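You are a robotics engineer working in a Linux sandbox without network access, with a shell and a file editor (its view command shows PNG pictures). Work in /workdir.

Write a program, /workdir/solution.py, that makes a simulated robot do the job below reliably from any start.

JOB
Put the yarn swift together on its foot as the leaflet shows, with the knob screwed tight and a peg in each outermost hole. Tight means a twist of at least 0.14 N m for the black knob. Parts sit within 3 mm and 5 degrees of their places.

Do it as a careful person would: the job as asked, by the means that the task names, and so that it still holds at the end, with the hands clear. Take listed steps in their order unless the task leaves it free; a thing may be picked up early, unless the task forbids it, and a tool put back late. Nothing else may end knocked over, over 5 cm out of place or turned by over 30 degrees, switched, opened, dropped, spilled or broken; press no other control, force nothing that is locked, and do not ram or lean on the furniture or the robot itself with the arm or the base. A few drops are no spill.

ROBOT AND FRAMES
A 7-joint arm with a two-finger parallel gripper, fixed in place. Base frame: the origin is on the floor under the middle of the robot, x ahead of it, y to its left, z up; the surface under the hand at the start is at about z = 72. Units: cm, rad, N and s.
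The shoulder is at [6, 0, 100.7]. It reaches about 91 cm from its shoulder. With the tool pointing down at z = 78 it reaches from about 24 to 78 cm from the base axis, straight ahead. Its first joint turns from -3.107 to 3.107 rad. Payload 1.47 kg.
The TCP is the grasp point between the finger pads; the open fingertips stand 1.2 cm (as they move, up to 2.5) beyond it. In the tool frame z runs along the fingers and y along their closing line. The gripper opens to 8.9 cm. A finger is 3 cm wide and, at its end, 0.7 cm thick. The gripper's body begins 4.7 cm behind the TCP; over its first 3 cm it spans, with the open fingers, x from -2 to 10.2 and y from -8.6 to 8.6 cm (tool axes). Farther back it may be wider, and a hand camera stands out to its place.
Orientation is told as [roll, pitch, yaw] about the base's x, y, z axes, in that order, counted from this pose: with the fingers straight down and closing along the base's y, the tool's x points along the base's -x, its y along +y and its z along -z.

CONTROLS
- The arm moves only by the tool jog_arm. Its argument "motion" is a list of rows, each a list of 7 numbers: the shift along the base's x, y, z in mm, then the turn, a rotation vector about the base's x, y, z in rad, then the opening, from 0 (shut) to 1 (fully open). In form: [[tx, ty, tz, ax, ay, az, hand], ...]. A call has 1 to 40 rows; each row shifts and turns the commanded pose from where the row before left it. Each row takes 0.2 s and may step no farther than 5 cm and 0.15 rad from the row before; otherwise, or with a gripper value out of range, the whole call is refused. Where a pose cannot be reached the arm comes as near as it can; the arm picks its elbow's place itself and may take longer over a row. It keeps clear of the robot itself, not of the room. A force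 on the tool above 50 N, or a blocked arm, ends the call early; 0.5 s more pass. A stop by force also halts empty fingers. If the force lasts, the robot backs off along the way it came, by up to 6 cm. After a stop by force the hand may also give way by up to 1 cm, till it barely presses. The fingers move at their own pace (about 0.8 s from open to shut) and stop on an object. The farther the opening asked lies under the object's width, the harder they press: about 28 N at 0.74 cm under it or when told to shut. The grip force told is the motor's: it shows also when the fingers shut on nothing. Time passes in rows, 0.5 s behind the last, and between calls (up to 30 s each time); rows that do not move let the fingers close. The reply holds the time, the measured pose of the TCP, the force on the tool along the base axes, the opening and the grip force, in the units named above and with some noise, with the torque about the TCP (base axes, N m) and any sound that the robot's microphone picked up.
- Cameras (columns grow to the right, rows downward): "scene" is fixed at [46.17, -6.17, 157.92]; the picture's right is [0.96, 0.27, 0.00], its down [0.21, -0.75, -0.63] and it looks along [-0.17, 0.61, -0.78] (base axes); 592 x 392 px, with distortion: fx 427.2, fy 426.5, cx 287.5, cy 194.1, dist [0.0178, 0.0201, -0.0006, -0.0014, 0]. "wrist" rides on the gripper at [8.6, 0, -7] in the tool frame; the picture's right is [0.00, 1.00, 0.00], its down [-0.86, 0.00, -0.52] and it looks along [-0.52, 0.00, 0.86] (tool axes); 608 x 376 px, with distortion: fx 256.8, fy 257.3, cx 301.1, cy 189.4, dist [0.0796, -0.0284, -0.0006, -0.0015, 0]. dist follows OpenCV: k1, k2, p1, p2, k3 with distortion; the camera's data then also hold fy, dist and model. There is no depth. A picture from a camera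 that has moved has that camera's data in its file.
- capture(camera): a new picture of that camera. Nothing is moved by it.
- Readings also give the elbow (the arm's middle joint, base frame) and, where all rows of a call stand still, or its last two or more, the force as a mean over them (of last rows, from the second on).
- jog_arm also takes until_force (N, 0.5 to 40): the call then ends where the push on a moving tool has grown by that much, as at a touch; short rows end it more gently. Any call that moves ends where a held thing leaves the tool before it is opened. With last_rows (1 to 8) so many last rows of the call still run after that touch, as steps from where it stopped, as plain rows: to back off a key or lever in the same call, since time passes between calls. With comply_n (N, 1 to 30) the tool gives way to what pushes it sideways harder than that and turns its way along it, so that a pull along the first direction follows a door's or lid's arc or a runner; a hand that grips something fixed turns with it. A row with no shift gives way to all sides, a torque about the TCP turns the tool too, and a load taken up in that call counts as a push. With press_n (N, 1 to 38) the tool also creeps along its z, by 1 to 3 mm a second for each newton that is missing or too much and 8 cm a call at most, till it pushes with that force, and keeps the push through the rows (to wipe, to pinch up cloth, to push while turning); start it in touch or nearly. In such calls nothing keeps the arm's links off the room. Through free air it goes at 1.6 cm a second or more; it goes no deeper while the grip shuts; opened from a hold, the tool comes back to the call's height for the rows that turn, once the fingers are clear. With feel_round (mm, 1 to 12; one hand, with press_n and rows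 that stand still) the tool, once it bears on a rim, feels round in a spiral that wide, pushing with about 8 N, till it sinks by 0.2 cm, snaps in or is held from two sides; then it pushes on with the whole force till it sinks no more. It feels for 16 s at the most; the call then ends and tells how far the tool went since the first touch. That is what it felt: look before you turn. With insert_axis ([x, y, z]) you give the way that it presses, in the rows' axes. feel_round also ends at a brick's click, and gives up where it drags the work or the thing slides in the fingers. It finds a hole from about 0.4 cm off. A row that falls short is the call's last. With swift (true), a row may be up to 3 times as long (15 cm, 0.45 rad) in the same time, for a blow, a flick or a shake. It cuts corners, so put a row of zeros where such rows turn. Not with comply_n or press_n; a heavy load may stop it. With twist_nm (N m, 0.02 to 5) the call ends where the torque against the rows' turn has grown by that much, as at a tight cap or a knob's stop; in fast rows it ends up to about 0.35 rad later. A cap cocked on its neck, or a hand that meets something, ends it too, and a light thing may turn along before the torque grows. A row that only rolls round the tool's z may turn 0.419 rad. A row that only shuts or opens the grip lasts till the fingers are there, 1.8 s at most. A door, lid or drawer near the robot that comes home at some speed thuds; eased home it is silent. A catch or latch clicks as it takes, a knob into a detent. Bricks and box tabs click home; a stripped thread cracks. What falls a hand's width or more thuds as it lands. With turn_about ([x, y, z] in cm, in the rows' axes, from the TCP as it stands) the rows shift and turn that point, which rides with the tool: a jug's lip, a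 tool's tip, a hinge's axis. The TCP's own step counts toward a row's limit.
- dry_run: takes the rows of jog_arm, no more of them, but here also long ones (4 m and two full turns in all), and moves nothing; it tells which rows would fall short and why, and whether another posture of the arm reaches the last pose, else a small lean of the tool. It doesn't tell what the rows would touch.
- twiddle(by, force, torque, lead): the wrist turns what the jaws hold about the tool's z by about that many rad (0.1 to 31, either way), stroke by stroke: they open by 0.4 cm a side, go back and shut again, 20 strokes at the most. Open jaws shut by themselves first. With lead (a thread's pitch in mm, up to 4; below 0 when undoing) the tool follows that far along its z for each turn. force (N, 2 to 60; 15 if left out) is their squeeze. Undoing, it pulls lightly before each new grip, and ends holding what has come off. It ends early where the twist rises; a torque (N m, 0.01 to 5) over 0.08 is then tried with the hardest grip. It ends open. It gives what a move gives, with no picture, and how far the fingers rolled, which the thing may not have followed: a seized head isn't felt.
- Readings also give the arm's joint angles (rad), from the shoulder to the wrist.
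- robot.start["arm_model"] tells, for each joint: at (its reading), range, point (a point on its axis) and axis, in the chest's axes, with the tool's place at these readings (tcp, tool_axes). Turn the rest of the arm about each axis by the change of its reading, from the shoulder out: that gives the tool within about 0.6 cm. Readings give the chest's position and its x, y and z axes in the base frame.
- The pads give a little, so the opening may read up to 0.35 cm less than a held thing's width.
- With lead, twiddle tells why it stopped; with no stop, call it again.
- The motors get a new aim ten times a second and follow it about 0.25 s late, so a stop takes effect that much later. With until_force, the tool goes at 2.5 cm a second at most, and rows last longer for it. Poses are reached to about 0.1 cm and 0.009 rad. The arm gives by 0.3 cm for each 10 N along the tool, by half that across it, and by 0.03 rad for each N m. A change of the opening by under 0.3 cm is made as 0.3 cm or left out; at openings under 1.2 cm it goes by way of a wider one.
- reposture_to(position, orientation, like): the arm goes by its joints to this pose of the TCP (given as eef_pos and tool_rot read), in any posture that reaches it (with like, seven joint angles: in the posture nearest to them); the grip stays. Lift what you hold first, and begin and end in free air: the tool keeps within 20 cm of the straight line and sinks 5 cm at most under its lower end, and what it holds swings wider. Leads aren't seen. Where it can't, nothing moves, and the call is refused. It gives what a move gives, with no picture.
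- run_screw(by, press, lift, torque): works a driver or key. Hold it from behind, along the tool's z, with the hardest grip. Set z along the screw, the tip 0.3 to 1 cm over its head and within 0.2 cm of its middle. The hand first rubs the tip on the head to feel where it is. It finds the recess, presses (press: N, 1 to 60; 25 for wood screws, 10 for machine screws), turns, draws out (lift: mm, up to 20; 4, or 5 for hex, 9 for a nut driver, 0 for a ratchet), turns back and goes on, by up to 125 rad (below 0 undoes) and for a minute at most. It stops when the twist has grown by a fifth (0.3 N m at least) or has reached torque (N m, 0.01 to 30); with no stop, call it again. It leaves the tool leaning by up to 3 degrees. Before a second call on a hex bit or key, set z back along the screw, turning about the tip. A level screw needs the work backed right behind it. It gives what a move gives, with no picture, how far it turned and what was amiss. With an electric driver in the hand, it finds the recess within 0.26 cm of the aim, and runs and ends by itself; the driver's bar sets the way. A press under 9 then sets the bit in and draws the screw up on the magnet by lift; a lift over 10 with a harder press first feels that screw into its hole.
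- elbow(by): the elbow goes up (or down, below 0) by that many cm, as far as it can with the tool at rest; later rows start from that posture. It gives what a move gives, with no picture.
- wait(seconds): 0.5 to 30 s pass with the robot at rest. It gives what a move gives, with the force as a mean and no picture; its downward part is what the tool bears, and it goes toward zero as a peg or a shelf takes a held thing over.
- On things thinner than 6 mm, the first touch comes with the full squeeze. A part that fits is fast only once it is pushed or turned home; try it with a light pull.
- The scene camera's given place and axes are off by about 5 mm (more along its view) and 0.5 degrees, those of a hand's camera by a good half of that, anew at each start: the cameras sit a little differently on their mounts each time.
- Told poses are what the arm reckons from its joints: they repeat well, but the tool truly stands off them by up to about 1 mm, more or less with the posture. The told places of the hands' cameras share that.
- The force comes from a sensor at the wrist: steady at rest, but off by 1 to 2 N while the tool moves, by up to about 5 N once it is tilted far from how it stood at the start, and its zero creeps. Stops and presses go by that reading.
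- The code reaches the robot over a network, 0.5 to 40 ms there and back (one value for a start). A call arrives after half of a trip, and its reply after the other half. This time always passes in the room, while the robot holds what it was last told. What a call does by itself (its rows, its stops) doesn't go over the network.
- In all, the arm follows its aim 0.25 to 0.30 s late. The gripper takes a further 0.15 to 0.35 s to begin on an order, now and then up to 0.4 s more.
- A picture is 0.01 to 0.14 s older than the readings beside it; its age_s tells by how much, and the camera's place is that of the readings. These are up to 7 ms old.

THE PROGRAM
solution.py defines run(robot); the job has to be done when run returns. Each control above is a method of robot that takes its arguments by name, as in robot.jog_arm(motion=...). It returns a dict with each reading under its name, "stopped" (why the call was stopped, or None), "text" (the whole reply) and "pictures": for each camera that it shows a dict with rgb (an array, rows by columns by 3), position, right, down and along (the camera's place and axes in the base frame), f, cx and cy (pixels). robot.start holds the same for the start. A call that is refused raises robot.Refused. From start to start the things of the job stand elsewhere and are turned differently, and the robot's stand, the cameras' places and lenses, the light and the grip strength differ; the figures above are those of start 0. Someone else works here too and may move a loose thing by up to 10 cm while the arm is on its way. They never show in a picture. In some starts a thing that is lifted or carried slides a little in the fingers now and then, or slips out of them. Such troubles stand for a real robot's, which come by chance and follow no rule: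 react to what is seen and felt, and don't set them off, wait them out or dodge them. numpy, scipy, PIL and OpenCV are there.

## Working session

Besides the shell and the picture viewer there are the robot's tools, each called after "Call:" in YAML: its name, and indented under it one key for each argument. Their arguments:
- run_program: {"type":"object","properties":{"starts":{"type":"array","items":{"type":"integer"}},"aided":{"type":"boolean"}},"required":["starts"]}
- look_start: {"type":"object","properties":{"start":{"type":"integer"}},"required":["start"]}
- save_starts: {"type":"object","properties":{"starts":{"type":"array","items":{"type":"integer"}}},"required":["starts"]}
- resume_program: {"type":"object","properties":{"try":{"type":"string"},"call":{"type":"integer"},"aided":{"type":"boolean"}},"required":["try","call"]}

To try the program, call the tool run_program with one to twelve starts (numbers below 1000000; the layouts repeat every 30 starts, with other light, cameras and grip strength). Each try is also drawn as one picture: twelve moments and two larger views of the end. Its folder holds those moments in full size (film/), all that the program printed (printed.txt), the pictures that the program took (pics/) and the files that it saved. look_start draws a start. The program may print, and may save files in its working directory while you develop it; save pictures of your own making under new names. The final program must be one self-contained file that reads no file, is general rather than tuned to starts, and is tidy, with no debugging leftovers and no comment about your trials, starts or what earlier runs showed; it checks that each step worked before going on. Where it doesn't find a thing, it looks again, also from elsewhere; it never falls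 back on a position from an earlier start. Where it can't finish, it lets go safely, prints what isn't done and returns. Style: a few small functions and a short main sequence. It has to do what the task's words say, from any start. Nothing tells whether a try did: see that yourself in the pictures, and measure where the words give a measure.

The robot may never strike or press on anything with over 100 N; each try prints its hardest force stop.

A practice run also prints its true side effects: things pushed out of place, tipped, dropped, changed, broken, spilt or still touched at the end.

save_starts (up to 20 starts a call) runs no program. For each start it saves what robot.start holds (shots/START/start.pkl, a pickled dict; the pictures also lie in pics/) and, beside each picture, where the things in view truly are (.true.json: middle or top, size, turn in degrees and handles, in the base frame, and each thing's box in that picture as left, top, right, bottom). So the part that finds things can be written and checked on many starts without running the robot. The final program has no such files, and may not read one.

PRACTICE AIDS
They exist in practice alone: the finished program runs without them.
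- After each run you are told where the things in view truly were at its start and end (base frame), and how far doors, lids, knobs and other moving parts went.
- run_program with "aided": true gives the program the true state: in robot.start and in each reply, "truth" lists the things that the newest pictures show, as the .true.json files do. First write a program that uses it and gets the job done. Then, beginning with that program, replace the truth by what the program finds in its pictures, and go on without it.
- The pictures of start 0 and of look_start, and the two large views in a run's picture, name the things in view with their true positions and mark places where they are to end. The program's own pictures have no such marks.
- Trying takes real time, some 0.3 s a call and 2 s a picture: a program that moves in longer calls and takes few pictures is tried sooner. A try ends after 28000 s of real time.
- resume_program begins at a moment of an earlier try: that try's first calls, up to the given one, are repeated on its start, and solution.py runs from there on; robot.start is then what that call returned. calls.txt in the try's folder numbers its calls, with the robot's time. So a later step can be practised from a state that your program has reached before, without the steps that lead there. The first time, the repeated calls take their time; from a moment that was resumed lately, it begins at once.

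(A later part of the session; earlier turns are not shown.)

```bash
cd /workdir && cat src/f_survey.py && grep -n "put_down" -A14 runs/119_start420/log.txt | cut -c1-200 | head -150
```

```text
# ------------------------------------------------------------------ looking over the table

# How far a part's first guess may be off, in each of its six freedoms.
ON_TABLE = {"washer": [1, 1, 1, 0, 0, 0], "knob": [1, 1, 0, 0, 0, 0], "peg": [0.4, 0.4, 0, 0, 0, 0],
            **dict.fromkeys(ARMS, [1, 1, 0, 0, 0, 0.05])}
ASTRAY = {"peg": [0.5, 0.5, 0.5, 0.1, 0.1, 0], **dict.fromkeys(ARMS, [1, 0, 1, 0, 0.05, 0])}
# Where the parts belong, in the frame of the cross.
PLACES = {kind: [(SEAT[kind] - SEAT["dark"]) * UP + (kind == "peg") * HOLES[-1] * heading(k * np.pi / 2)
                 for k in range(count)] for kind, count in KIT.items()}


def seats_at(kind, point):
    """The ways in which a part may be turned in its place."""
    return [flat(point, angle) for angle in {"dark": (0, np.pi), "pale": (np.pi / 2, -np.pi / 2)}.get(kind, SPINS)]


def overviews(hand, bench, attempt):
    """Pictures of the table from left, middle and right. Later attempts look from other sides and under the cross."""
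    outward = bench.leaflet.angle if bench.leaflet else bearing(bench.foot.at - SHOULDER)
    outward += (0.0, 0.7, -0.7, 0.3)[attempt]
    frame = flat(at_height(bench.foot.at, LOOKOUT), outward)
    hand.opening = FULL_OPENING
    views = []
    for ahead, aside, facing, lean in ((-4, 20, np.pi / 2, 0), (2, 3, 0, 0.12), (-3, -18, -np.pi / 2, 0)):
        pose = within_reach(tool(frame.place([ahead, aside, 0]), outward + facing, lean))
        hand.rise()
        hand.follow([pose], step=3.5)
        stoop = bench.cross and attempt in (1, 2) and facing != 0
        views.append(look_from(hand, bench, pose.raised(-11)) if stoop else hand.look())
    return views


def measure_loose(part, views, reach):
    """As measure, for a part at rest. A fallen peg may point either way; the knob may lie on table or board."""
    kind, guess = part.kind, part.pose
    if part.astray:
        ways = [guess] + [guess.nudged([0, 0, PEG_LENGTH, 0, np.pi, 0])] * (kind == "peg" and int(guess.is_fallen))
        return max((measure(kind, way, views, ASTRAY[kind], reach) for way in ways), key=itemgetter(1))
    if kind != "knob":
        return measure(kind, guess, views, ON_TABLE[kind], reach)
    low, high = (measure(kind, flat(at_height(guess.at, TABLE + z)), views, ON_TABLE[kind], reach) for z in (0, BOARD))
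    table, seen = np.sum([view.sample(["table"], low[0].place(turned((2.3, 0.2)))) for view in views], axis=(0, 2))
    return low if low[1] + table / max(seen, 1) > high[1] + 0.5 else high


def borne_out(kind, guesses, views, astray=False):
    """The parts that the views show where they were guessed, each with its share of agreeing marks."""
    fits = [measure_loose(Part(kind, guess, astray), views, 0.8) for guess in guesses]
    return [(Part(kind, pose, astray), share) for pose, share in fits if share > (0.65 if astray else 0.4)]


def best_first(fits):
    return [part for part, _ in sorted(fits, key=itemgetter(1), reverse=True)]


def distinct(pegs):
    """The pegs, less those that are an earlier one seen again."""
    middles = [peg.pose.place(PEG_LENGTH / 2 * UP) for peg in pegs]
    return [peg for k, peg in enumerate(pegs) if all(apart(middles[k], other) > 1.5 for other in middles[:k])]


def sight_pegs(bench):
    """The pegs in the block. If too few show clearly there, also those that lie, stand on the cross or lean on it."""
    views, standing = bench.views, partial(find_standing_pegs, bench.views, bench.foot)
    seated = [Part("peg", bench.cross @ peg.pose) for peg in of_kind(bench.fitted, "peg")]
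    fits = borne_out("peg", standing(flat(PEG_IN_BLOCK * UP)), views)
    pegs = distinct(seated + [peg for peg, share in fits if share > 0.6])
    if len(pegs) < KIT["peg"]:
        leaning = [Pose(TABLE * UP, turn(0.38 * heading(bench.cross.angle + k * np.pi / 2))) for k in range(4)]
        guesses = sum(map(standing, [flat(CROSS_TOP * UP)] + leaning), find_fallen("peg", views, bench.foot))
        pegs = distinct(pegs + best_first(fits + borne_out("peg", guesses, views, astray=True)))
    return pegs[len(seated):KIT["peg"]]


def sight(kind, bench):
    """The loose parts of a kind that the last overviews show."""
    views, foot = bench.views, bench.foot
    if kind == "peg":
        return sight_pegs(bench)
    if kind in ARMS:
        on_its_side = borne_out(kind, find_fallen(kind, views, foot), views, astray=True)
        return best_first(borne_out(kind, find_arm(kind, views, foot), views) + on_its_side)[:1]
    return [part for part, _ in borne_out(kind, find_discs(kind, views, foot)[:3], views)][:1]


def sight_cross(bench, views):
    """Measure the spindle's place and how the arms on it have turned."""
    foot, share = measure("foot", bench.foot, views, [0.1, 0.1, 0, 0, 0, 0], 0.3)
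    cross = flat(at_height((foot if share > 0.3 else bench.foot).at, SEAT["dark"]), bench.cross.angle)
    arms = len(of_kind(bench.fitted, *ARMS))
    if arms:
        cross, share = measure("dark" if arms == 1 else "cross", cross, views, [0.03, 0.03, 0, 0, 0, 0.2])
    if share > 0.4:
        bench.cross = cross


def is_seated(bench, part):
    """Whether the last overviews show a part in its seat. The arms have some play, which shifts the pegs' holes."""
    seat, (play, rock) = bench.cross @ part.pose, (0.3, 0.6) if part.kind == "peg" else (0.1, 0.3)
    pose, share = measure(part.kind, seat, bench.views, [play, play, 0.5, 0.02, 0.02, 0.02 * (part.kind in ARMS)])
    return share > 0.45 and apart(pose.at, seat.at) < 3 * play and abs(pose.at[2] - seat.at[2]) < rock


def survey(hand, bench, in_work=None):
    """Find the leaflet, the cross and all loose parts, and see which seats of the kind in work are filled.

    While something is missing, look again from elsewhere. A missing peg may yet show when the others are gone.
    """
    for attempt in range(4):
        bench.views = overviews(hand, bench, attempt)
        bench.leaflet = find_leaflet(bench.views, bench.foot) or bench.leaflet
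        expected = [Part(in_work, seats_at(in_work, point)[0]) for point in PLACES.get(in_work, [])]
        bench.fitted = [part for part in bench.fitted if part.kind != in_work] + expected
        if of_kind(bench.fitted, *ARMS):
            for angle in find_cross(bench.views, bench.foot):
                bench.cross = flat(bench.cross.at, bench.cross.angle + wrapped(angle - bench.cross.angle, np.pi))
            sight_cross(bench, bench.views)
        bench.fitted = [part for part in bench.fitted if part not in expected or is_seated(bench, part)]
        for view in bench.views:
            view.hide(leaflet_corners(bench.leaflet))
            for arm in of_kind(bench.fitted, *ARMS):
                view.hide((bench.cross @ arm.pose).place(BAR[abs(BAR[:, 0]) == ARM_HALF]))
        bench.loose = [part for kind in KIT if len(of_kind(bench.fitted, kind)) < KIT[kind]
                       for part in sight(kind, bench)]
        in_block = [peg.pose.at for peg in of_kind(bench.loose, "peg") if not peg.astray]
        if in_work != "peg" and len(in_block) >= len(bench.sockets):
            bench.sockets = in_block
        missing = [kind for kind in KIT if len(of_kind(bench.loose + bench.fitted, kind)) < KIT[kind]]
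        if not missing:
            return
    if missing != ["peg"] or not of_kind(bench.loose, "peg"):
        raise Stuck("not found: " + ", ".join(missing))


def seek_foot(hand):
    """The foot as the scene camera shows it; failing that, swing the arm round and look with both cameras."""
    foot, outward = find_foot(View(hand.robot.start["pictures"]["scene"])), bearing(hand.pose.at - SHOULDER)
    for aside in (0.0, 0.7, -0.7):
        if foot is None:
            hand.swing_over(SHOULDER + 45 * heading(outward + aside))
            foot = find_foot(hand.look()) or find_foot(View(hand.robot.capture(camera="scene")["pictures"]["scene"]))
    if foot is None:
        raise Stuck("not found: foot")
    return foot


def get_bearings(hand):
    """Find the foot and the leaflet, and calibrate the wrist camera."""
    bench = Bench(seek_foot(hand))
    hand.swing_over(bench.foot.at)
    for attempt in range(4):
        views = overviews(hand, bench, attempt)
        bench.foot = measure("foot", find_foot(views[1]) or bench.foot, views, [1, 1, 0, 0, 0, 0], 1.2)[0]
        bench.leaflet = find_leaflet(views, bench.foot)
        if bench.leaflet is None:
            continue
        for view in views:
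            view.hide(leaflet_corners(bench.leaflet))
        arms = {kind: pose for kind in ARMS for pose in find_arm(kind, views, bench.foot)}
        if not arms:
            continue
        nearest = min(arms.values(), key=lambda arm: apart(arm.at, SHOULDER))
        outward = bearing(nearest.at - SHOULDER)
        for facing in outward + np.array([-np.pi / 2, 0, np.pi / 2]):
            views.append(look_from(hand, bench, tool(nearest.at - 6 * heading(outward) + 21 * UP, facing)))
        hand.mount, misfit_px = calibrate(views, arms)
        bench.foot, share = measure("foot", bench.foot, views, [1, 1, 0, 0, 0, 0], 1.0)
        if misfit_px < 0.5 and share > 0.5:
            bench.cross = flat(at_height(bench.foot.at, SEAT["dark"]))
            return bench
    raise Stuck("the foot, the leaflet or the arms are not to be made out")
269:put_down
270-  [227] pic 63 [53.26, 37.28, 85.86] [0.04, -0.05, 2.628]
271-    measure peg [52.44 37.65 76.26] ang 150.5 tilt 4.7 moved [-0.14  0.45  0.42] share 0.60 views 1 | err [-0.19  0.07 -0.66] truetilt 3
272-    measure peg [52.63 37.61 76.49] ang 150.6 tilt 1.1 moved [ 0.18 -0.08  0.05] share 0.58 views 1 | err [-0.46  0.26 -0.41] truetilt 3
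273-    measure peg [53.7  37.04 77.  ] ang 150.6 tilt 2.8 moved [0.18 0.32 0.21] share 0.35 views 1 | err [ 0.92 -0.47  0.1 ] truetilt 3
274-    measure peg [53.37 37.16 77.95] ang 150.5 tilt 5.2 moved [-0.22  0.43  0.16] share 0.55 views 1 | err [ 0.78 -0.42  1.03] truetilt 3
275-    measure peg [53.93 36.89 79.06] ang 150.6 tilt 1.9 moved [0.28 0.16 0.27] share 0.45 views 1 | err [ 1.08 -0.56  2.15] truetilt 3
276-    measure peg [54.35 36.65 79.81] ang 150.7 tilt 0.9 moved [ 0.63 -0.1   0.02] share 0.56 views 1 | err [ 1.31 -0.68  2.9 ] truetilt 3
277-    measure peg [53.8  36.94 80.7 ] ang 150.6 tilt 3.6 moved [ 0.02  0.19 -0.08] share 0.41 views 1 | err [ 1.1  -0.54  3.79] truetilt 3
278-    measure peg [53.05 37.36 77.34] ang 150.6 tilt 1.2 moved [0.4  0.15 0.5 ] share 0.67 views 1 | err [ 0.14 -0.07  0.44] truetilt 3
279-    measure peg [53.3  37.21 77.77] ang 150.6 tilt 0.3 moved [ 0.58 -0.01 -0.06] share 0.64 views 1 | err [ 0.31 -0.16  0.87] truetilt 3
280-    measure peg [53.71 37.01 78.69] ang 150.7 tilt 2.3 moved [ 0.93 -0.22 -0.15] share 0.46 views 1 | err [ 0.55 -0.26  1.79] truetilt 3
281-    measure peg [53.08 37.27 79.76] ang 150.6 tilt 2.3 moved [ 0.24  0.03 -0.07] share 0.34 views 1 | err [ 0.28 -0.12  2.86] truetilt 3
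282-    measure peg [53.   37.21 80.79] ang 150.6 tilt 3.2 moved [ 0.09 -0.03 -0.05] share 0.44 views 1 | err [ 0.28 -0.13  3.88] truetilt 3
283-    measure peg [52.82 37.49 76.97] ang 150.7 tilt 3.0 moved [ 1.04 -0.2   0.07] share 0.59 views 1 | err [-0.4   0.24  0.06] truetilt 3
--
380:put_down
381-  [272] pic 73 [53.05, 36.98, 84.96] [0.019, 0.008, 2.972]
382-    measure peg [52.36 36.96 75.06] ang 170.2 tilt 4.2 moved [-0.74  0.18  0.16] share 0.62 views 1 | err [-0.38 -0.04 -1.35] truetilt 1
383-    measure peg [53.19 36.84 76.5 ] ang 170.3 tilt 0.9 moved [ 0.03 -0.03 -0.01] share 0.95 views 1 | err [ 0.04 -0.1   0.1 ] truetilt 1
384-    measure peg [54.32 36.7  75.9 ] ang 170.3 tilt 1.7 moved [ 0.25  0.07 -0.01] share 0.34 views 1 | err [ 1.09 -0.24 -0.5 ] truetilt 1
385-    measure peg [53.45 36.76 77.1 ] ang 170.2 tilt 3.3 moved [-0.63  0.12  0.19] share 0.78 views 1 | err [ 0.63 -0.2   0.69] truetilt 1
386-    measure peg [53.97 36.68 77.92] ang 170.3 tilt 1.1 moved [-0.11  0.01  0.01] share 0.62 views 1 | err [ 0.91 -0.24  1.52] truetilt 1
387-    measure peg [54.48 36.71 78.85] ang 170.3 tilt 2.7 moved [ 0.41  0.02 -0.05] share 0.50 views 1 | err [ 1.16 -0.22  2.45] truetilt 1
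388-    measure peg [54.41 36.48 79.85] ang 170.3 tilt 3.3 moved [ 0.33 -0.23 -0.05] share 0.31 views 1 | err [ 1.12 -0.3   3.44] truetilt 1
389-    measure peg [53.14 36.84 76.42] ang 170.3 tilt 1.2 moved [0.05 0.05 0.52] share 0.95 views 1 | err [-0.04 -0.09  0.02] truetilt 1
390-    measure peg [53.21 36.83 76.52] ang 170.3 tilt 0.9 moved [ 0.11  0.01 -0.38] share 0.95 views 1 | err [ 0.05 -0.11  0.12] truetilt 1
391-    measure peg [54.01 36.68 77.96] ang 170.4 tilt 5.9 moved [ 0.92 -0.16  0.06] share 0.62 views 1 | err [ 0.42 -0.15  1.54] truetilt 1
392-    measure peg [52.84 36.89 78.91] ang 170.3 tilt 1.7 moved [-0.25  0.04  0.01] share 0.55 views 1 | err [-0.13 -0.03  2.51] truetilt 1
393-    measure peg [53.2  36.84 79.83] ang 170.3 tilt 1.4 moved [ 0.11 -0.03 -0.07] share 0.55 views 1 | err [ 0.04 -0.05  3.43] truetilt 1
394-    measure peg [52.84 36.88 75.92] ang 170.3 tilt 4.4 moved [ 0.73 -0.09  0.02] share 0.86 views 1 | err [-0.63  0.01 -0.5 ] truetilt 1
--
475:put_down
476-  [323] pic 83 [50.11, 39.32, 86.44] [0.077, 0.005, -2.445]
477-    measure peg [50.37 39.28 76.5 ] ang -140.0 tilt 1.6 moved [-0.24  0.56  0.13] share 0.70 views 1 | err [ 0.03 -0.05 -0.  ] truetilt 1
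478-    measure peg [50.35 39.28 76.5 ] ang -140.1 tilt 1.6 moved [0.17 0.12 0.02] share 0.70 views 1 | err [ 0.02 -0.06 -0.  ] truetilt 1
479-    measure peg [51.12 39.89 77.33] ang -140.0 tilt 1.8 moved [-0.2   0.47 -0.04] share 0.55 views 1 | err [0.76 0.61 0.83] truetilt 1
480-    measure peg [50.82 39.61 78.46] ang -140.2 tilt 2.2 moved [-0.45  0.14  0.1 ] share 0.58 views 1 | err [0.61 0.51 1.96] truetilt 1
481-    measure peg [50.83 39.64 79.28] ang -140.2 tilt 2.3 moved [-0.39  0.1  -0.09] share 0.35 views 1 | err [0.6  0.54 2.77] truetilt 1
482-    measure peg [50.89 39.64 80.19] ang -140.2 tilt 2.8 moved [-0.28  0.05 -0.17] share 0.31 views 1 | err [0.6  0.57 3.69] truetilt 1
483-    measure peg [51.5  39.82 81.32] ang -139.9 tilt 5.8 moved [ 0.39  0.17 -0.04] share 0.31 views 1 | err [0.84 0.72 4.79] truetilt 1
484-    measure peg [50.18 39.09 77.75] ang -140.1 tilt 1.2 moved [-0.37  0.31  0.39] share 0.55 views 1 | err [-0.08 -0.13  1.25] truetilt 1
485-    measure peg [50.31 39.19 77.96] ang -140.1 tilt 1.4 moved [-0.2   0.35 -0.4 ] share 0.52 views 1 | err [ 0.02 -0.03  1.46] truetilt 1
486-    measure peg [50.3  39.17 79.23] ang -140.1 tilt 1.8 moved [-0.15  0.28 -0.13] share 0.39 views 1 | err [-0.03 -0.03  2.73] truetilt 1
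487-    measure peg [50.4  39.15 80.21] ang -140.1 tilt 3.4 moved [-0.    0.2  -0.14] share 0.23 views 1 | err [-0.04  0.03  3.71] truetilt 1
488-    measure peg [50.83 39.27 81.35] ang -139.8 tilt 6.1 moved [ 0.48  0.26 -0.  ] share 0.43 views 1 | err [0.12 0.13 4.82] truetilt 1
489-    measure peg [49.67 38.46 77.19] ang -140.1 tilt 2.4 moved [-0.12  0.32 -0.17] share 0.51 views 1 | err [-0.71 -0.72  0.69] truetilt 1
--
616:put_down
617-PRINT jog_arm was refused: row 26 steps farther than a row can; nothing moved; looking again
618:put_down
619-  [410] jog_arm t=1188.2 [45.14, 39.87, 76.73] F [-0.1, 0.6, -0.3] w 1.76    
620-    let_go peg [53.65 37.24 74.93] F [-0.1, 0.6, -0.3]
621-survey peg
622-  [417] pic 110 [13.28, 58.26, 106.05] [-0.002, 0.0, -0.744]
623-  [419] pic 111 [29.93, 51.08, 106.03] [0.002, 0.121, -2.313]
624-  [420] elbow t=1211.0 [30.01, 51.13, 106.0] F [0.0, 0.3, -0.5] w 8.88    
625-  [422] pic 112 [42.01, 33.21, 106.02] [-0.002, -0.003, 2.4]
626-    find_cross [104.]
627-    measure foot [30.81 47.63 72.  ] ang 0.0 tilt 0.0 moved [0.02 0.02 0.  ] share 0.60 views 3 
628-    measure cross [30.89 47.64 77.7 ] ang 103.5 tilt 0.0 moved [0.07 0.01 0.  ] share 0.76 views 3 | err [ 0.09 -0.16  0.  ] truetilt 0
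629-    measure peg [27.19 63.45 78.06] ang 103.5 tilt 0.5 moved [0.09 0.05 0.06] share 0.93 views 3 | err [ 0.15 -0.15  0.06] truetilt 0
630-    is_seated True peg
631-    measure peg [15.17 43.84 78.12] ang 103.5 tilt 0.2 moved [ 0.03 -0.02  0.12] share 0.96 views 3 | err [ 0.05 -0.06  0.12] truetilt 0
632-    is_seated True peg
--
649:put_down
650-PRINT jog_arm was refused: row 32 steps farther than a row can; nothing moved; looking again
651:put_down
652-  [434] jog_arm t=1250.4 [45.19, 39.87, 76.79] F [-0.3, 0.2, -0.5] w 1.76    
653-    let_go peg [53.72 37.36 74.91] F [-0.3, 0.2, -0.5]
654-survey peg
655-  [441] pic 116 [13.27, 58.06, 105.97] [0.0, 0.0, -0.742]
656-  [443] pic 117 [29.95, 51.09, 105.96] [0.007, 0.122, -2.313]
657-  [444] elbow t=1273.1 [29.9, 51.11, 105.97] F [-0.2, 0.6, -0.1] w 8.88    
658-  [446] pic 118 [42.12, 33.17, 105.98] [-0.001, 0.0, 2.4]
659-    find_cross [104.]
660-    measure foot [30.8  47.63 72.  ] ang 0.0 tilt 0.0 moved [0.01 0.01 0.  ] share 0.57 views 3 
661-    measure cross [30.88 47.64 77.7 ] ang 103.5 tilt 0.0 moved [0.07 0.02 0.  ] share 0.77 views 3 | err [ 0.08 -0.16  0.  ] truetilt 0
662-    measure peg [27.16 63.48 78.03] ang 103.5 tilt 0.4 moved [0.06 0.09 0.03] share 0.93 views 3 | err [ 0.13 -0.13  0.03] truetilt 0
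663-    is_seated True peg
664-    measure peg [15.17 43.83 78.09] ang 103.5 tilt 0.3 moved [ 0.05 -0.03  0.09] share 0.97 views 3 | err [ 0.05 -0.07  0.09] truetilt 0
665-    is_seated True peg
--
700:put_down
701-PRINT jog_arm was refused: row 31 steps farther than a row can; nothing moved; looking again
702:put_down
703-  [469] jog_arm t=1340.6 [44.97, 39.8, 76.91] F [0.2, -0.4, 0.1] w 1.76    
704-    let_go peg [53.66 37.5  75.05] F [0.2, -0.4, 0.1]
705-survey peg
706-  [476] pic 125 [13.28, 58.17, 106.01] [0.007, -0.003, -0.738]
707-  [478] pic 126 [29.93, 51.14, 105.95] [0.0, 0.124, -2.311]
708-  [479] elbow t=1363.2 [29.91, 51.16, 105.98] F [-0.4, 0.7, 0.0] w 8.88    
709-  [481] pic 127 [42.12, 33.28, 106.0] [-0.002, -0.003, 2.402]
710-    find_cross [104.]
711-    measure foot [30.83 47.63 72.  ] ang 0.0 tilt 0.0 moved [0.03 0.01 0.  ] share 0.59 views 3 
712-    measure cross [30.9  47.63 77.7 ] ang 103.5 tilt 0.0 moved [0.07 0.01 0.  ] share 0.75 views 3 | err [ 0.1  -0.17  0.  ] truetilt 0
713-    measure peg [27.16 63.46 78.04] ang 103.5 tilt 0.3 moved [0.05 0.07 0.04] share 0.93 views 3 | err [ 0.13 -0.14  0.04] truetilt 0
714-    is_seated True peg
715-    measure peg [15.18 43.82 78.09] ang 103.5 tilt 0.2 moved [ 0.03 -0.03  0.09] share 0.95 views 3 | err [ 0.06 -0.07  0.09] truetilt 0
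716-    is_seated True peg
--
748:put_down
749-PRINT jog_arm was refused: row 30 steps farther than a row can; nothing moved; looking again
750:put_down
751-  [501] jog_arm t=1428.3 [44.92, 39.68, 76.86] F [0.3, 0.1, -0.4] w 1.76    
752-    let_go peg [53.69 37.6  75.05] F [0.3, 0.1, -0.4]
753-survey peg
754-  [508] pic 134 [13.28, 58.29, 106.01] [0.0, -0.01, -0.74]
755-  [510] pic 135 [29.94, 51.14, 106.05] [0.002, 0.124, -2.318]
756-  [512] pic 136 [41.97, 33.19, 105.99] [-0.003, 0.0, 2.405]
757-    find_cross [104.]
758-    measure foot [30.81 47.61 72.  ] ang 0.0 tilt 0.0 moved [ 0.02 -0.01  0.  ] share 0.60 views 3 
759-    measure cross [30.89 47.63 77.7 ] ang 103.5 tilt 0.0 moved [0.07 0.02 0.  ] share 0.76 views 3 | err [ 0.09 -0.17  0.  ] truetilt 0
760-    measure peg [27.16 63.46 78.05] ang 103.5 tilt 0.3 moved [0.05 0.08 0.05] share 0.93 views 3 | err [ 0.13 -0.15  0.05] truetilt 0
761-    is_seated True peg
762-    measure peg [15.2  43.81 78.11] ang 103.5 tilt 0.3 moved [ 0.06 -0.04  0.11] share 0.96 views 3 | err [ 0.07 -0.08  0.11] truetilt 0
763-    is_seated True peg
764-    measure peg [34.63 31.93 78.13] ang 103.5 tilt 0.2 moved [-0.04  0.06  0.13] share 0.91 views 3 | err [ 0.01 -0.07  0.13] truetilt 0
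--
795:put_down
796-PRINT jog_arm was refused: row 28 steps farther than a row can; nothing moved; looking again
797:put_down
798-  [532] jog_arm t=1514.5 [44.99, 39.62, 76.77] F [0.0, -0.4, -0.6] w 1.76    
799-    let_go peg [53.76 37.98 75.06] F [0.0, -0.4, -0.6]
800-survey peg
801-  [539] pic 143 [13.34, 58.14, 105.94] [-0.002, 0.0, -0.743]
802-  [541] pic 144 [30.02, 51.21, 105.99] [0.0, 0.12, -2.311]
803-  [543] pic 145 [42.02, 33.2, 105.94] [-0.005, 0.0, 2.4]
804-    find_cross [104.]
805-    measure foot [30.81 47.6  72.  ] ang 0.0 tilt 0.0 moved [ 0.01 -0.01  0.  ] share 0.58 views 3 
806-    measure cross [30.88 47.62 77.7 ] ang 103.5 tilt 0.0 moved [0.08 0.02 0.  ] share 0.76 views 3 | err [ 0.08 -0.18  0.  ] truetilt 0
807-    measure peg [27.15 63.48 78.04] ang 103.5 tilt 0.3 moved [0.05 0.11 0.04] share 0.93 views 3 | err [ 0.13 -0.13  0.04] truetilt 0
808-    is_seated True peg
809-    measure peg [15.18 43.8  78.08] ang 103.5 tilt 0.2 moved [ 0.05 -0.03  0.08] share 0.96 views 3 | err [ 0.06 -0.09  0.08] truetilt 0
810-    is_seated True peg
811-    measure peg [34.62 31.91 78.11] ang 103.5 tilt 0.2 moved [-0.04  0.05  0.11] share 0.91 views 3 | err [ 0.01 -0.08  0.11] truetilt 0
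--
845:put_down
846-PRINT jog_arm was refused: row 28 steps farther than a row can; nothing moved; looking again
847:put_down
848-  [566] jog_arm t=1602.4 [44.99, 39.55, 76.84] F [0.4, -0.1, -0.6] w 1.76    
849-    let_go peg [53.82 37.99 75.03] F [0.4, -0.1, -0.6]
850-survey peg
851-  [573] pic 152 [13.28, 58.2, 105.99] [0.002, -0.004, -0.744]
852-  [575] pic 153 [29.98, 51.07, 106.03] [0.004, 0.122, -2.311]
853-  [576] elbow t=1624.8 [29.94, 51.06, 106.01] F [-0.1, 0.2, -0.7] w 8.88    
854-  [578] pic 154 [42.0, 33.28, 106.0] [-0.005, 0.002, 2.396]
855-    find_cross [104.]
856-    measure foot [30.79 47.61 72.  ] ang 0.0 tilt 0.0 moved [-0.   -0.01  0.  ] share 0.59 views 3 
```

```bash
cd /workdir && sed -n '255,268p;284,345p' runs/119_start420/log.txt | grep -v "^    measure peg.*views 1" | cut -c1-200; echo ......; sed -n '395,440p' runs/119_start420/log.txt | grep -v "^    measure peg.*views 1" | cut -c1-200; echo .....;  sed -n '490,560p' runs/119_start420/log.txt | grep -v "^    measure peg.*views 1"| cut -c1-200
```

```text
PRINT the peg has slid in the fingers; looking again
    centred_on_hole [53.51 37.12 72.5 ] shift [0.03 0.04 0.  ] False
  [230] jog_arm t=689.6 [53.67, 37.19, 82.99] F [-0.2, 0.2, -0.5] w 1.68 stopped in row 12: TOUCH   
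  [231] jog_arm t=690.8 [53.67, 37.19, 82.99] F [0.3, 0.2, -0.2] w 1.68 stopped in row 3: TOUCH   
  [232] jog_arm t=707.9 [53.91, 37.13, 82.64] F [0.1, 0.9, 2.1] w 1.68    [0.21, -0.06, -0.35]
  [234] pic 64 [52.46, 37.65, 85.89] [0.045, 0.037, 2.639]
    centred_on_hole [53.5  37.12 72.5 ] shift [0.02 0.04 0.  ] False
  [238] jog_arm t=720.5 [54.43, 36.76, 82.38] F [-0.2, 0.7, -0.2] w 1.64 stopped in row 11: TOUCH   
  [239] jog_arm t=721.6 [54.45, 36.76, 82.38] F [-0.2, 0.6, -0.2] w 1.64 stopped in row 3: TOUCH   
  [240] jog_arm t=738.8 [54.68, 36.55, 82.26] F [0.7, 1.7, 2.2] w 1.72    [0.2, -0.21, -0.12]
  [242] pic 65 [53.25, 37.21, 85.09] [-0.026, -0.032, 2.637]
    centred_on_hole [53.54 37.12 72.5 ] shift [0.05 0.04 0.  ] False
  [247] jog_arm t=753.1 [54.39, 36.72, 82.28] F [-0.1, 0.5, 0.0] w 1.64 stopped in row 11: TOUCH   
  [248] jog_arm t=754.2 [54.39, 36.72, 82.28] F [-0.1, 0.5, 0.1] w 1.64 stopped in row 3: TOUCH   
  [249] jog_arm t=771.3 [54.59, 36.66, 82.18] F [0.0, 1.8, 2.8] w 1.72    [0.18, -0.07, -0.09]
    let_go peg [53.8  37.1  73.36] F [0.0, 1.8, 2.8]
survey peg
  [255] pic 66 [13.38, 58.3, 105.97] [0.005, 0.006, -0.747]
  [257] pic 67 [29.92, 51.13, 106.04] [-0.005, 0.119, -2.313]
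  [259] pic 68 [42.07, 33.22, 105.99] [0.002, 0.0, 2.4]
    find_cross [104.]
    measure foot [30.8  47.63 72.  ] ang 0.0 tilt 0.0 moved [0.01 0.01 0.  ] share 0.57 views 3 
    measure cross [30.88 47.63 77.7 ] ang 103.5 tilt 0.0 moved [0.08 0.01 0.  ] share 0.79 views 3 | err [ 0.08 -0.17  0.  ] truetilt 0
    measure peg [27.19 63.45 78.05] ang 103.5 tilt 0.5 moved [0.09 0.07 0.05] share 0.93 views 3 | err [ 0.15 -0.15  0.05] truetilt 0
    is_seated True peg
......
    centred_on_hole [54.23 36.76 72.5 ] shift [0. 0. 0.] True
  [278] jog_arm t=841.9 [54.25, 36.81, 82.57] F [-0.1, 0.6, 0.1] w 1.68 stopped in row 8: TOUCH   
  [279] jog_arm t=843.0 [54.19, 36.8, 82.57] F [-0.4, 0.3, 0.1] w 1.68 stopped in row 3: TOUCH   
  [280] jog_arm t=860.2 [54.43, 37.1, 82.35] F [-1.0, 0.5, 3.4] w 1.64    [0.18, 0.28, -0.19]
  [282] pic 74 [52.9, 36.98, 84.73] [0.016, -0.005, 2.974]
    centred_on_hole [54.23 36.76 72.5 ] shift [0. 0. 0.] True
  [289] jog_arm t=877.2 [54.24, 36.9, 82.34] F [-0.1, 0.3, 0.0] w 1.64 stopped in row 7: TOUCH   
  [290] jog_arm t=878.3 [54.27, 36.9, 82.34] F [-0.1, 0.2, 0.1] w 1.64 stopped in row 3: TOUCH   
  [291] jog_arm t=895.5 [54.45, 37.18, 82.31] F [-1.2, 0.1, 3.7] w 1.64    [0.17, 0.26, -0.06]
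  [293] pic 75 [53.04, 37.06, 84.54] [-0.012, 0.009, 2.978]
.....
    centred_on_hole [51.04 39.99 72.5 ] shift [-0.02  0.02  0.  ] False
  [329] jog_arm t=996.0 [51.06, 40.13, 82.45] F [-0.4, 0.4, -0.6] w 1.68    
    let_go peg [51.02 40.02 72.51] F [-0.4, 0.4, -0.6]
survey peg
  [335] pic 84 [13.41, 58.09, 106.02] [0.0, 0.002, -0.749]
  [337] pic 85 [30.01, 51.08, 105.99] [-0.003, 0.119, -2.307]
  [339] pic 86 [41.96, 33.34, 106.0] [0.001, -0.002, 2.402]
    find_cross [104.]
    measure foot [30.81 47.62 72.  ] ang 0.0 tilt 0.0 moved [ 0.02 -0.    0.  ] share 0.58 views 3 
    measure cross [30.88 47.63 77.7 ] ang 103.5 tilt 0.0 moved [0.07 0.01 0.  ] share 0.79 views 3 | err [ 0.08 -0.17  0.  ] truetilt 0
    measure peg [27.18 63.45 78.02] ang 103.5 tilt 0.4 moved [0.08 0.07 0.02] share 0.94 views 3 | err [ 0.14 -0.15  0.02] truetilt 0
    is_seated True peg
    measure peg [15.03 43.5  78.41] ang 103.5 tilt 0.4 moved [-0.09 -0.35  0.41] share 0.08 views 3 | err [-19.55  11.53   0.41] truetilt 0
    is_seated False peg
    measure peg [34.63 31.93 78.09] ang 103.5 tilt 0.2 moved [-0.03  0.05  0.09] share 0.91 views 3 | err [ 0.01 -0.07  0.09] truetilt 0
    is_seated True peg
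    measure peg [46.79 51.47 78.01] ang 103.5 tilt 0.2 moved [0.16 0.06 0.01] share 0.05 views 3 | err [-4.22 11.48  5.51] truetilt 0
    is_seated False peg
    sight peg [51.   39.87 72.5 ]  [ 0.   -0.13  0.  ] ;
  [342] pic 87 [10.6, 44.42, 95.04] [-0.005, -0.002, -0.04]
  [345] pic 88 [27.84, 49.86, 106.04] [-0.002, 0.122, -1.609]
  [348] pic 89 [48.66, 43.91, 95.03] [-0.001, -0.002, 3.096]
    find_cross [104.]
    measure foot [30.81 47.61 72.  ] ang 0.0 tilt 0.0 moved [ 0.01 -0.01  0.  ] share 0.61 views 3 
    measure cross [30.87 47.65 77.7 ] ang 103.5 tilt 0.0 moved [0.06 0.04 0.  ] share 0.77 views 3 | err [ 0.07 -0.15  0.  ] truetilt 0
    measure peg [27.11 63.46 78.03] ang 103.5 tilt 0.3 moved [0.03 0.07 0.03] share 0.90 views 3 | err [ 0.08 -0.13  0.03] truetilt 0
    is_seated True peg
    measure peg [15.15 43.86 79.06] ang 103.5 tilt 0.2 moved [0.03 0.01 1.06] share 0.16 views 3 | err [-19.45  11.89   1.06] truetilt 0
    is_seated False peg
    measure peg [34.62 31.91 78.11] ang 103.5 tilt 0.3 moved [-0.04  0.02  0.11] share 0.85 views 3 | err [ 0.01 -0.06  0.11] truetilt 0
    is_seated True peg
    measure peg [46.65 51.42 78.09] ang 103.5 tilt 0.1 moved [ 0.03 -0.01  0.09] share 0.03 views 3 | err [-4.35 11.42  5.59] truetilt 0
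    is_seated False peg
    sight peg [50.99 39.9  72.5 ]  [-0.01 -0.1   0.  ] ;
  [352] pic 90 [22.58, 60.82, 95.03] [-0.002, 0.003, -1.443]
  [355] pic 91 [32.37, 50.79, 105.94] [0.0, 0.117, -3.009]
  [358] pic 92 [30.05, 29.39, 94.94] [0.0, 0.001, 1.696]
    find_cross [104.]
    measure foot [30.79 47.62 72.  ] ang 0.0 tilt 0.0 moved [-0.  0.  0.] share 0.60 views 3 
    measure cross [30.86 47.64 77.7 ] ang 103.5 tilt 0.0 moved [0.07 0.02 0.  ] share 0.74 views 3 | err [ 0.06 -0.16  0.  ] truetilt 0
    measure peg [27.1  63.48 78.02] ang 103.5 tilt 0.0 moved [0.02 0.08 0.02] share 0.87 views 3 | err [ 0.1  -0.12  0.02] truetilt 0
    is_seated True peg
    measure peg [15.06 43.84 78.1 ] ang 103.5 tilt 0.1 moved [-0.04 -0.03  0.1 ] share 0.01 views 3 | err [-19.55  11.85   0.1 ] truetilt 0
    is_seated False peg
    measure peg [34.57 31.93 78.13] ang 103.5 tilt 0.2 moved [-0.06  0.04  0.13] share 0.93 views 3 | err [-0.04 -0.08  0.13] truetilt 0
    is_seated True peg
    measure peg [46.66 51.05 78.39] ang 103.5 tilt 0.5 moved [ 0.05 -0.37  0.39] share 0.26 views 3 | err [-4.38 11.04  5.89] truetilt 0
    is_seated False peg
    sight peg
  [362] pic 93 [11.02, 52.61, 106.05] [-0.003, 0.002, -0.44]
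  [364] pic 94 [28.98, 50.58, 106.09] [0.003, 0.122, -2.016]
  [366] pic 95 [45.81, 37.18, 105.93] [-0.002, -0.002, 2.7]
    find_cross [104.]
    measure foot [30.81 47.6  72.  ] ang 0.0 tilt 0.0 moved [ 0.02 -0.02  0.  ] share 0.58 views 3 
    measure cross [30.88 47.62 77.7 ] ang 103.5 tilt 0.0 moved [0.07 0.03 0.  ] share 0.80 views 3 | err [ 0.08 -0.18  0.  ] truetilt 0
    measure peg [27.16 63.46 78.05] ang 103.5 tilt 0.4 moved [0.06 0.09 0.05] share 0.93 views 3 | err [ 0.13 -0.14  0.05] truetilt 0
    is_seated True peg
    measure peg [15.02 43.62 78.59] ang 103.5 tilt 0.2 moved [-0.11 -0.23  0.59] share 0.11 views 3 | err [-19.57  11.63   0.59] truetilt 0
    is_seated False peg
    measure peg [34.61 31.91 78.12] ang 103.5 tilt 0.0 moved [-0.06  0.04  0.12] share 0.91 views 3 | err [ 0.   -0.09  0.12] truetilt 0
    is_seated True peg
    measure peg [46.85 51.39 78.78] ang 103.5 tilt 0.3 moved [ 0.21 -0.01  0.78] share 0.08 views 3 | err [-4.18 11.41  6.28] truetilt 0
    is_seated False peg
    sight peg [51.   39.88 72.5 ]  [-0.   -0.12  0.  ] ;
pick peg
  [368] pic 96 [46.48, 45.32, 92.6] [0.0, -0.002, -2.44]
  [370] pic 97 [55.49, 34.49, 92.65] [0.0, -0.002, -2.449]
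```

```bash
cd /workdir && sed -n '1,150p' runs/120_start420/log.txt | grep -v "measure peg.*views 2" | cut -c1-170
```

```text
survey peg
  [2] pic 0 [13.3, 58.34, 106.05] [0.002, 0.002, -0.738]
  [4] pic 1 [30.04, 51.12, 106.04] [0.0, 0.121, -2.314]
  [6] pic 2 [42.06, 33.15, 106.0] [0.0, 0.002, 2.4]
    find_cross [104.]
    measure foot [30.81 47.61 72.  ] ang 0.0 tilt 0.0 moved [ 0.02 -0.01  0.  ] share 0.57 views 3 
    measure cross [30.88 47.62 77.7 ] ang 103.5 tilt 0.0 moved [0.07 0.02 0.  ] share 0.84 views 3 | err [ 0.08 -0.18  0.  ] truetilt 0
    measure peg [27.67 63.43 78.26] ang 103.5 tilt 0.9 moved [0.56 0.05 0.26] share 0.10 views 3 | err [-20.5   25.81   5.76] truetilt 0
    is_seated False peg
    measure peg [15.15 43.48 78.38] ang 103.5 tilt 0.3 moved [ 0.03 -0.37  0.38] share 0.09 views 3 | err [-32.95   5.91   5.88] truetilt 0
    is_seated False peg
    measure peg [34.44 31.68 78.24] ang 103.5 tilt 0.5 moved [-0.2  -0.19  0.24] share 0.05 views 3 | err [-13.62  -5.89   5.74] truetilt 0
    is_seated False peg
    measure peg [47.22 51.45 78.11] ang 103.4 tilt 0.6 moved [0.59 0.06 0.11] share 0.10 views 3 | err [-3.83 11.35  5.61] truetilt 0
    is_seated False peg
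    sight peg [48.21 37.45 72.5 ]  [ 0.11 -0.15  0.  ] ; [51.06 39.93 72.5 ]  [ 0.06 -0.17  0.  ] ; [53.56 37.06 72.5 ]  [ 0.06 -0.14  0.  ] ; [50.64 34.58 72.5 ]  [ 0.04
pick peg
  [8] pic 3 [41.27, 37.39, 92.6] [-0.001, 0.096, -1.571]
  [10] pic 4 [55.18, 37.28, 92.56] [0.002, 0.105, -1.569]
  [12] pic 5 [48.15, 37.54, 87.13] [-0.005, -0.004, -2.444]
    measure peg [48.18 37.51 72.5 ] ang 0.0 tilt 0.0 moved [ 0.   -0.01  0.  ] share 0.82 views 1 | err [ 0.08 -0.09  0.  ] truetilt 0
  [13] jog_arm t=554.7 [48.18, 37.6, 82.66] F [0.1, 0.2, -0.4] w 2.75    
put_down
  [17] pic 6 [47.27, 36.76, 86.64] [0.003, 0.002, -2.443]
    measure peg [47.24 36.72 76.52] ang -140.0 tilt 0.3 moved [-0.02  0.01  0.04] share 0.92 views 1 | err [ 0.05 -0.1   0.02] truetilt 0
    centred_on_hole [48.14 37.46 72.5 ] shift [-0.07  0.    0.  ] False
  [22] jog_arm t=569.0 [48.03, 37.4, 84.13] F [0.2, 0.4, -0.1] w 1.68 stopped in row 8: TOUCH   
  [23] jog_arm t=570.2 [47.98, 37.41, 84.13] F [0.2, -0.2, 0.2] w 1.68 stopped in row 3: TOUCH   
  [27] jog_arm t=579.0 [48.07, 37.5, 82.65] F [0.0, -0.1, -0.4] w 1.68    
    let_go peg [48.13 37.48 72.52] F [0.0, -0.1, -0.4]
  [31] pic 7 [48.06, 37.49, 86.7] [0.009, 0.007, -2.443]
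PRINT 0.5 calls 16 [48.1, 37.6, 77.5] 0
pick peg
  [33] pic 8 [46.14, 39.96, 92.51] [0.0, -0.004, -2.444]
  [35] pic 9 [55.13, 29.22, 92.69] [0.004, 0.003, -2.444]
  [37] pic 10 [50.68, 34.58, 87.03] [-0.004, -0.005, -2.442]
    measure peg [50.66 34.61 72.5 ] ang 0.0 tilt 0.0 moved [0. 0. 0.] share 0.82 views 1 | err [ 0.06 -0.09  0.  ] truetilt 0
  [38] jog_arm t=596.3 [50.68, 34.61, 82.53] F [0.1, 0.0, -0.7] w 2.79    
put_down
  [42] pic 11 [49.75, 33.75, 86.52] [0.002, 0.004, -2.442]
    measure peg [49.71 33.78 76.47] ang -139.9 tilt 0.7 moved [-0.03  0.06 -0.01] share 0.89 views 1 | err [ 0.04 -0.07 -0.03] truetilt 1
    centred_on_hole [50.63 34.59 72.5 ] shift [-0.01  0.01  0.  ] False
  [51] jog_arm t=620.1 [50.82, 34.84, 84.01] F [0.0, 0.0, -0.6] w 1.68 stopped in row 15: TOUCH   
  [52] jog_arm t=622.9 [50.83, 34.84, 83.06] F [-0.1, 0.0, -0.9] w 1.68    
    let_go peg [50.63 34.57 72.51] F [-0.1, 0.0, -0.9]
  [56] pic 12 [50.81, 34.82, 87.1] [0.009, 0.0, -2.444]
PRINT -0.5 calls 16 [50.6, 34.8, 77.5] 0
pick peg
  [58] pic 13 [50.96, 46.98, 92.51] [0.009, 0.1, 3.14]
  [60] pic 14 [50.97, 32.91, 92.65] [-0.002, 0.098, -3.142]
  [62] pic 15 [51.01, 39.91, 87.04] [0.0, 0.002, -2.445]
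    measure peg [51.02 39.94 72.5 ] ang 0.0 tilt 0.0 moved [ 0.01 -0.01  0.  ] share 0.92 views 1 | err [ 0.02 -0.16  0.  ] truetilt 0
  [63] jog_arm t=641.8 [51.01, 39.93, 82.62] F [-0.2, 0.2, -0.5] w 2.75    
put_down
  [67] pic 16 [50.12, 39.1, 86.6] [-0.003, 0.0, -2.445]
    measure peg [50.08 39.16 76.49] ang -140.1 tilt 0.7 moved [-0.02  0.03  0.01] share 0.91 views 1 | err [ 0.01 -0.09 -0.01] truetilt 1
    centred_on_hole [51.02 39.96 72.5 ] shift [-0.04  0.01  0.  ] False
  [73] jog_arm t=658.5 [50.67, 39.68, 84.1] F [-0.1, 0.0, 0.0] w 1.68 stopped in row 4: TOUCH   
  [74] jog_arm t=659.7 [50.71, 39.73, 84.1] F [0.3, 0.3, -0.5] w 1.68 stopped in row 3: TOUCH   
  [78] jog_arm t=668.5 [50.88, 40.0, 82.64] F [0.1, 0.4, -0.8] w 1.68    
    let_go peg [51.03 39.94 72.54] F [0.1, 0.4, -0.8]
  [82] pic 17 [50.83, 39.97, 86.63] [0.016, 0.002, -2.445]
PRINT 0.9 calls 17 [50.9, 40.0, 77.5] 0
pick peg
  [84] pic 18 [49.1, 42.47, 92.61] [-0.003, -0.002, -2.444]
  [86] pic 19 [58.03, 31.7, 92.62] [0.0, 0.005, -2.442]
  [88] pic 20 [53.58, 37.12, 87.09] [-0.002, -0.003, -3.141]
    measure peg [53.58 37.12 72.5 ] ang 0.0 tilt 0.0 moved [-0.    0.02  0.  ] share 0.78 views 1 | err [ 0.08 -0.08  0.  ] truetilt 0
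  [89] jog_arm t=686.6 [53.57, 37.09, 82.59] F [-0.1, 0.4, -0.6] w 2.83    
put_down
  [93] pic 21 [52.27, 37.08, 86.53] [0.002, -0.004, -3.141]
    measure peg [52.2  37.06 76.51] ang -180.0 tilt 0.4 moved [-0.05 -0.    0.04] share 0.97 views 1 | err [ 0.02 -0.07  0.11] truetilt 0
    centred_on_hole [53.49 37.08 72.5 ] shift [-0.06  0.01  0.  ] False
  [103] jog_arm t=713.5 [53.93, 37.2, 84.09] F [0.2, 0.2, -0.4] w 1.72 stopped in row 16: TOUCH   
  [104] jog_arm t=714.7 [53.97, 37.21, 84.09] F [0.1, 0.3, -0.3] w 1.72 stopped in row 4: TOUCH   
  [109] jog_arm t=725.5 [53.58, 37.15, 82.6] F [0.0, 0.3, -0.6] w 1.72    
    let_go peg [53.47 37.08 72.51] F [0.0, 0.3, -0.6]
  [113] pic 22 [53.57, 37.16, 86.58] [0.011, 0.0, -3.142]
PRINT -0.9 calls 22 [53.5, 37.1, 77.5] 0
pick peg
  [115] pic 23 [43.64, 42.87, 92.57] [0.002, -0.004, -2.447]
  [117] pic 24 [52.69, 32.14, 92.58] [-0.005, 0.0, -2.443]
  [119] pic 25 [48.07, 37.42, 87.14] [-0.003, 0.101, -3.138]
    measure peg [48.06 37.43 72.5 ] ang 0.0 tilt 0.0 moved [-0.01 -0.01  0.  ] share 0.98 views 1 | err [ 0.06 -0.07  0.  ] truetilt 0
  [120] jog_arm t=745.0 [48.05, 37.44, 82.67] F [-0.3, 0.4, -0.4] w 2.75    
put_down
  [124] pic 26 [47.0, 37.54, 86.63] [0.005, 0.103, -3.136]
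    measure peg [47.03 37.54 76.49] ang -179.7 tilt 0.4 moved [0.01 0.05 0.03] share 0.99 views 1 | err [ 0.02 -0.1  -0.01] truetilt 1
    centred_on_hole [48.1  37.43 72.5 ] shift [-0.11 -0.03  0.  ] False
  [130] jog_arm t=761.5 [47.99, 37.55, 84.13] F [0.0, 0.1, -0.2] w 1.68 stopped in row 8: TOUCH   
  [131] jog_arm t=762.6 [47.91, 37.53, 84.13] F [-0.2, 0.1, 0.0] w 1.68 stopped in row 3: TOUCH   
  [137] jog_arm t=773.1 [48.11, 37.57, 84.11] F [0.2, 0.5, -0.2] w 1.68 stopped in row 6: TOUCH   
  [138] jog_arm t=774.2 [48.15, 37.58, 84.11] F [-0.2, 0.7, -0.1] w 1.68 stopped in row 3: TOUCH   
  [139] jog_arm t=791.4 [48.13, 37.33, 83.8] F [-0.4, 0.6, 3.2] w 1.68    [-0.02, -0.26, -0.3]
  [141] pic 27 [46.94, 37.53, 86.37] [0.026, 0.098, -3.112]
    measure peg [46.55 37.79 76.52] ang -178.4 tilt 2.9 moved [-0.37  0.52  0.32] share 0.91 views 1 | err [-0.08 -0.09  0.01] truetilt 3
    centred_on_hole [48.06 37.49 72.5 ] shift [-0.15  0.03  0.  ] False
  [145] jog_arm t=802.5 [48.04, 37.53, 82.34] F [-0.6, 0.3, 0.0] w 1.68 stopped in row 18: TOUCH   
  [146] jog_arm t=803.6 [48.05, 37.54, 82.34] F [-0.2, 0.2, -0.1] w 1.68 stopped in row 3: TOUCH   
    let_go peg [48.12 37.5  72.78] F [-0.2, 0.2, -0.1]
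  [150] pic 28 [48.03, 37.56, 86.36] [0.061, 0.131, -3.129]
PRINT 0.3 calls 28 [48.0, 37.6, 77.5] 0
pick peg
  [152] pic 29 [50.63, 41.58, 92.57] [0.002, 0.0, -3.138]
  [154] pic 30 [50.7, 27.63, 92.62] [0.002, 0.002, 3.138]
  [156] pic 31 [50.56, 34.77, 87.07] [-0.005, 0.096, 2.965]
    measure peg [50.61 34.72 72.5 ] ang 0.0 tilt 0.0 moved [-0.02  0.01  0.  ] share 0.94 views 1 | err [ 0.01 -0.08  0.  ] truetilt 0
  [157] jog_arm t=821.0 [50.58, 34.76, 82.56] F [-0.4, 0.7, -0.3] w 2.79    
put_down
  [161] pic 32 [49.43, 34.84, 86.53] [0.002, 0.101, 2.969]
    measure peg [49.5  34.8  76.52] ang 170.1 tilt 0.3 moved [-0.01 -0.01  0.05] share 1.00 views 1 | err [ 0.08 -0.12  0.02] truetilt 0
    centred_on_hole [50.57 34.62 72.5 ] shift [-0.07  0.04  0.  ] False
  [164] jog_arm t=835.1 [50.73, 34.74, 82.9] F [-0.2, 0.5, -0.8] w 1.72    
    let_go peg [50.59 34.62 72.59] F [-0.2, 0.5, -0.8]
  [168] pic 33 [50.71, 34.74, 86.88] [0.012, 0.098, 2.972]
PRINT -0.3 calls 9 [50.7, 34.7, 77.5] 0
pick peg
  [170] pic 34 [50.91, 46.9, 92.56] [0.0, 0.103, 3.138]
  [172] pic 35 [50.95, 32.99, 92.58] [0.0, 0.098, 3.142]
  [174] pic 36 [50.89, 39.9, 87.14] [-0.004, 0.002, 3.14]
    measure peg [50.88 39.93 72.5 ] ang 0.0 tilt 0.0 moved [-0.02  0.01  0.  ] share 0.99 views 1 | err [-0.02 -0.17  0.  ] truetilt 0
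  [175] jog_arm t=853.3 [50.92, 39.92, 82.66] F [-0.1, 0.4, -0.6] w 2.79    
put_down
  [179] pic 37 [49.84, 39.95, 86.63] [-0.002, -0.007, 3.14]
    measure peg [49.85 40.52 76.57] ang 179.9 tilt 3.8 moved [0.03 0.55 0.08] share 0.92 views 1 | err [ 0.03 -0.12  0.06] truetilt 4
    centred_on_hole [50.94 39.97 72.5 ] shift [-0.12  0.03  0.  ] False
  [182] jog_arm t=864.5 [50.66, 40.07, 84.11] F [-0.3, 0.3, -0.1] w 1.68 stopped in row 6: TOUCH   
  [183] jog_arm t=865.6 [50.69, 40.08, 84.11] F [-0.2, 0.4, -0.3] w 1.68 stopped in row 3: TOUCH   
  [188] jog_arm t=875.8 [51.02, 40.05, 82.6] F [-0.3, 0.4, 0.0] w 1.68 stopped in row 14: TOUCH   
    let_go peg [50.89 39.97 72.49] F [-0.3, 0.4, 0.0]
  [192] pic 38 [51.03, 40.03, 86.59] [0.064, -0.016, 3.14]
PRINT 0.7 calls 15 [50.9, 40.1, 77.5] 0
pick peg
  [194] pic 39 [53.57, 44.1, 92.61] [-0.002, 0.002, 3.14]
  [196] pic 40 [53.57, 30.08, 92.56] [0.004, -0.004, -3.14]
  [198] pic 41 [53.46, 37.11, 87.09] [-0.003, 0.003, -3.14]
    measure peg [53.44 37.05 72.5 ] ang 0.0 tilt 0.0 moved [-0.   -0.02  0.  ] share 0.89 views 1 | err [ 0.04 -0.15  0.  ] truetilt 0
  [199] jog_arm t=893.6 [53.44, 37.13, 82.65] F [-0.4, 0.2, -0.3] w 2.75    
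put_down
  [203] pic 42 [52.29, 37.15, 86.68] [0.002, 0.0, 3.138]
    measure peg [52.26 37.1  76.58] ang 179.8 tilt 0.2 moved [-0.06 -0.03  0.06] share 1.00 views 1 | err [ 0.07 -0.12  0.08] truetilt 0
    centred_on_hole [53.42 37.08 72.5 ] shift [-0.12  0.01  0.  ] False
```

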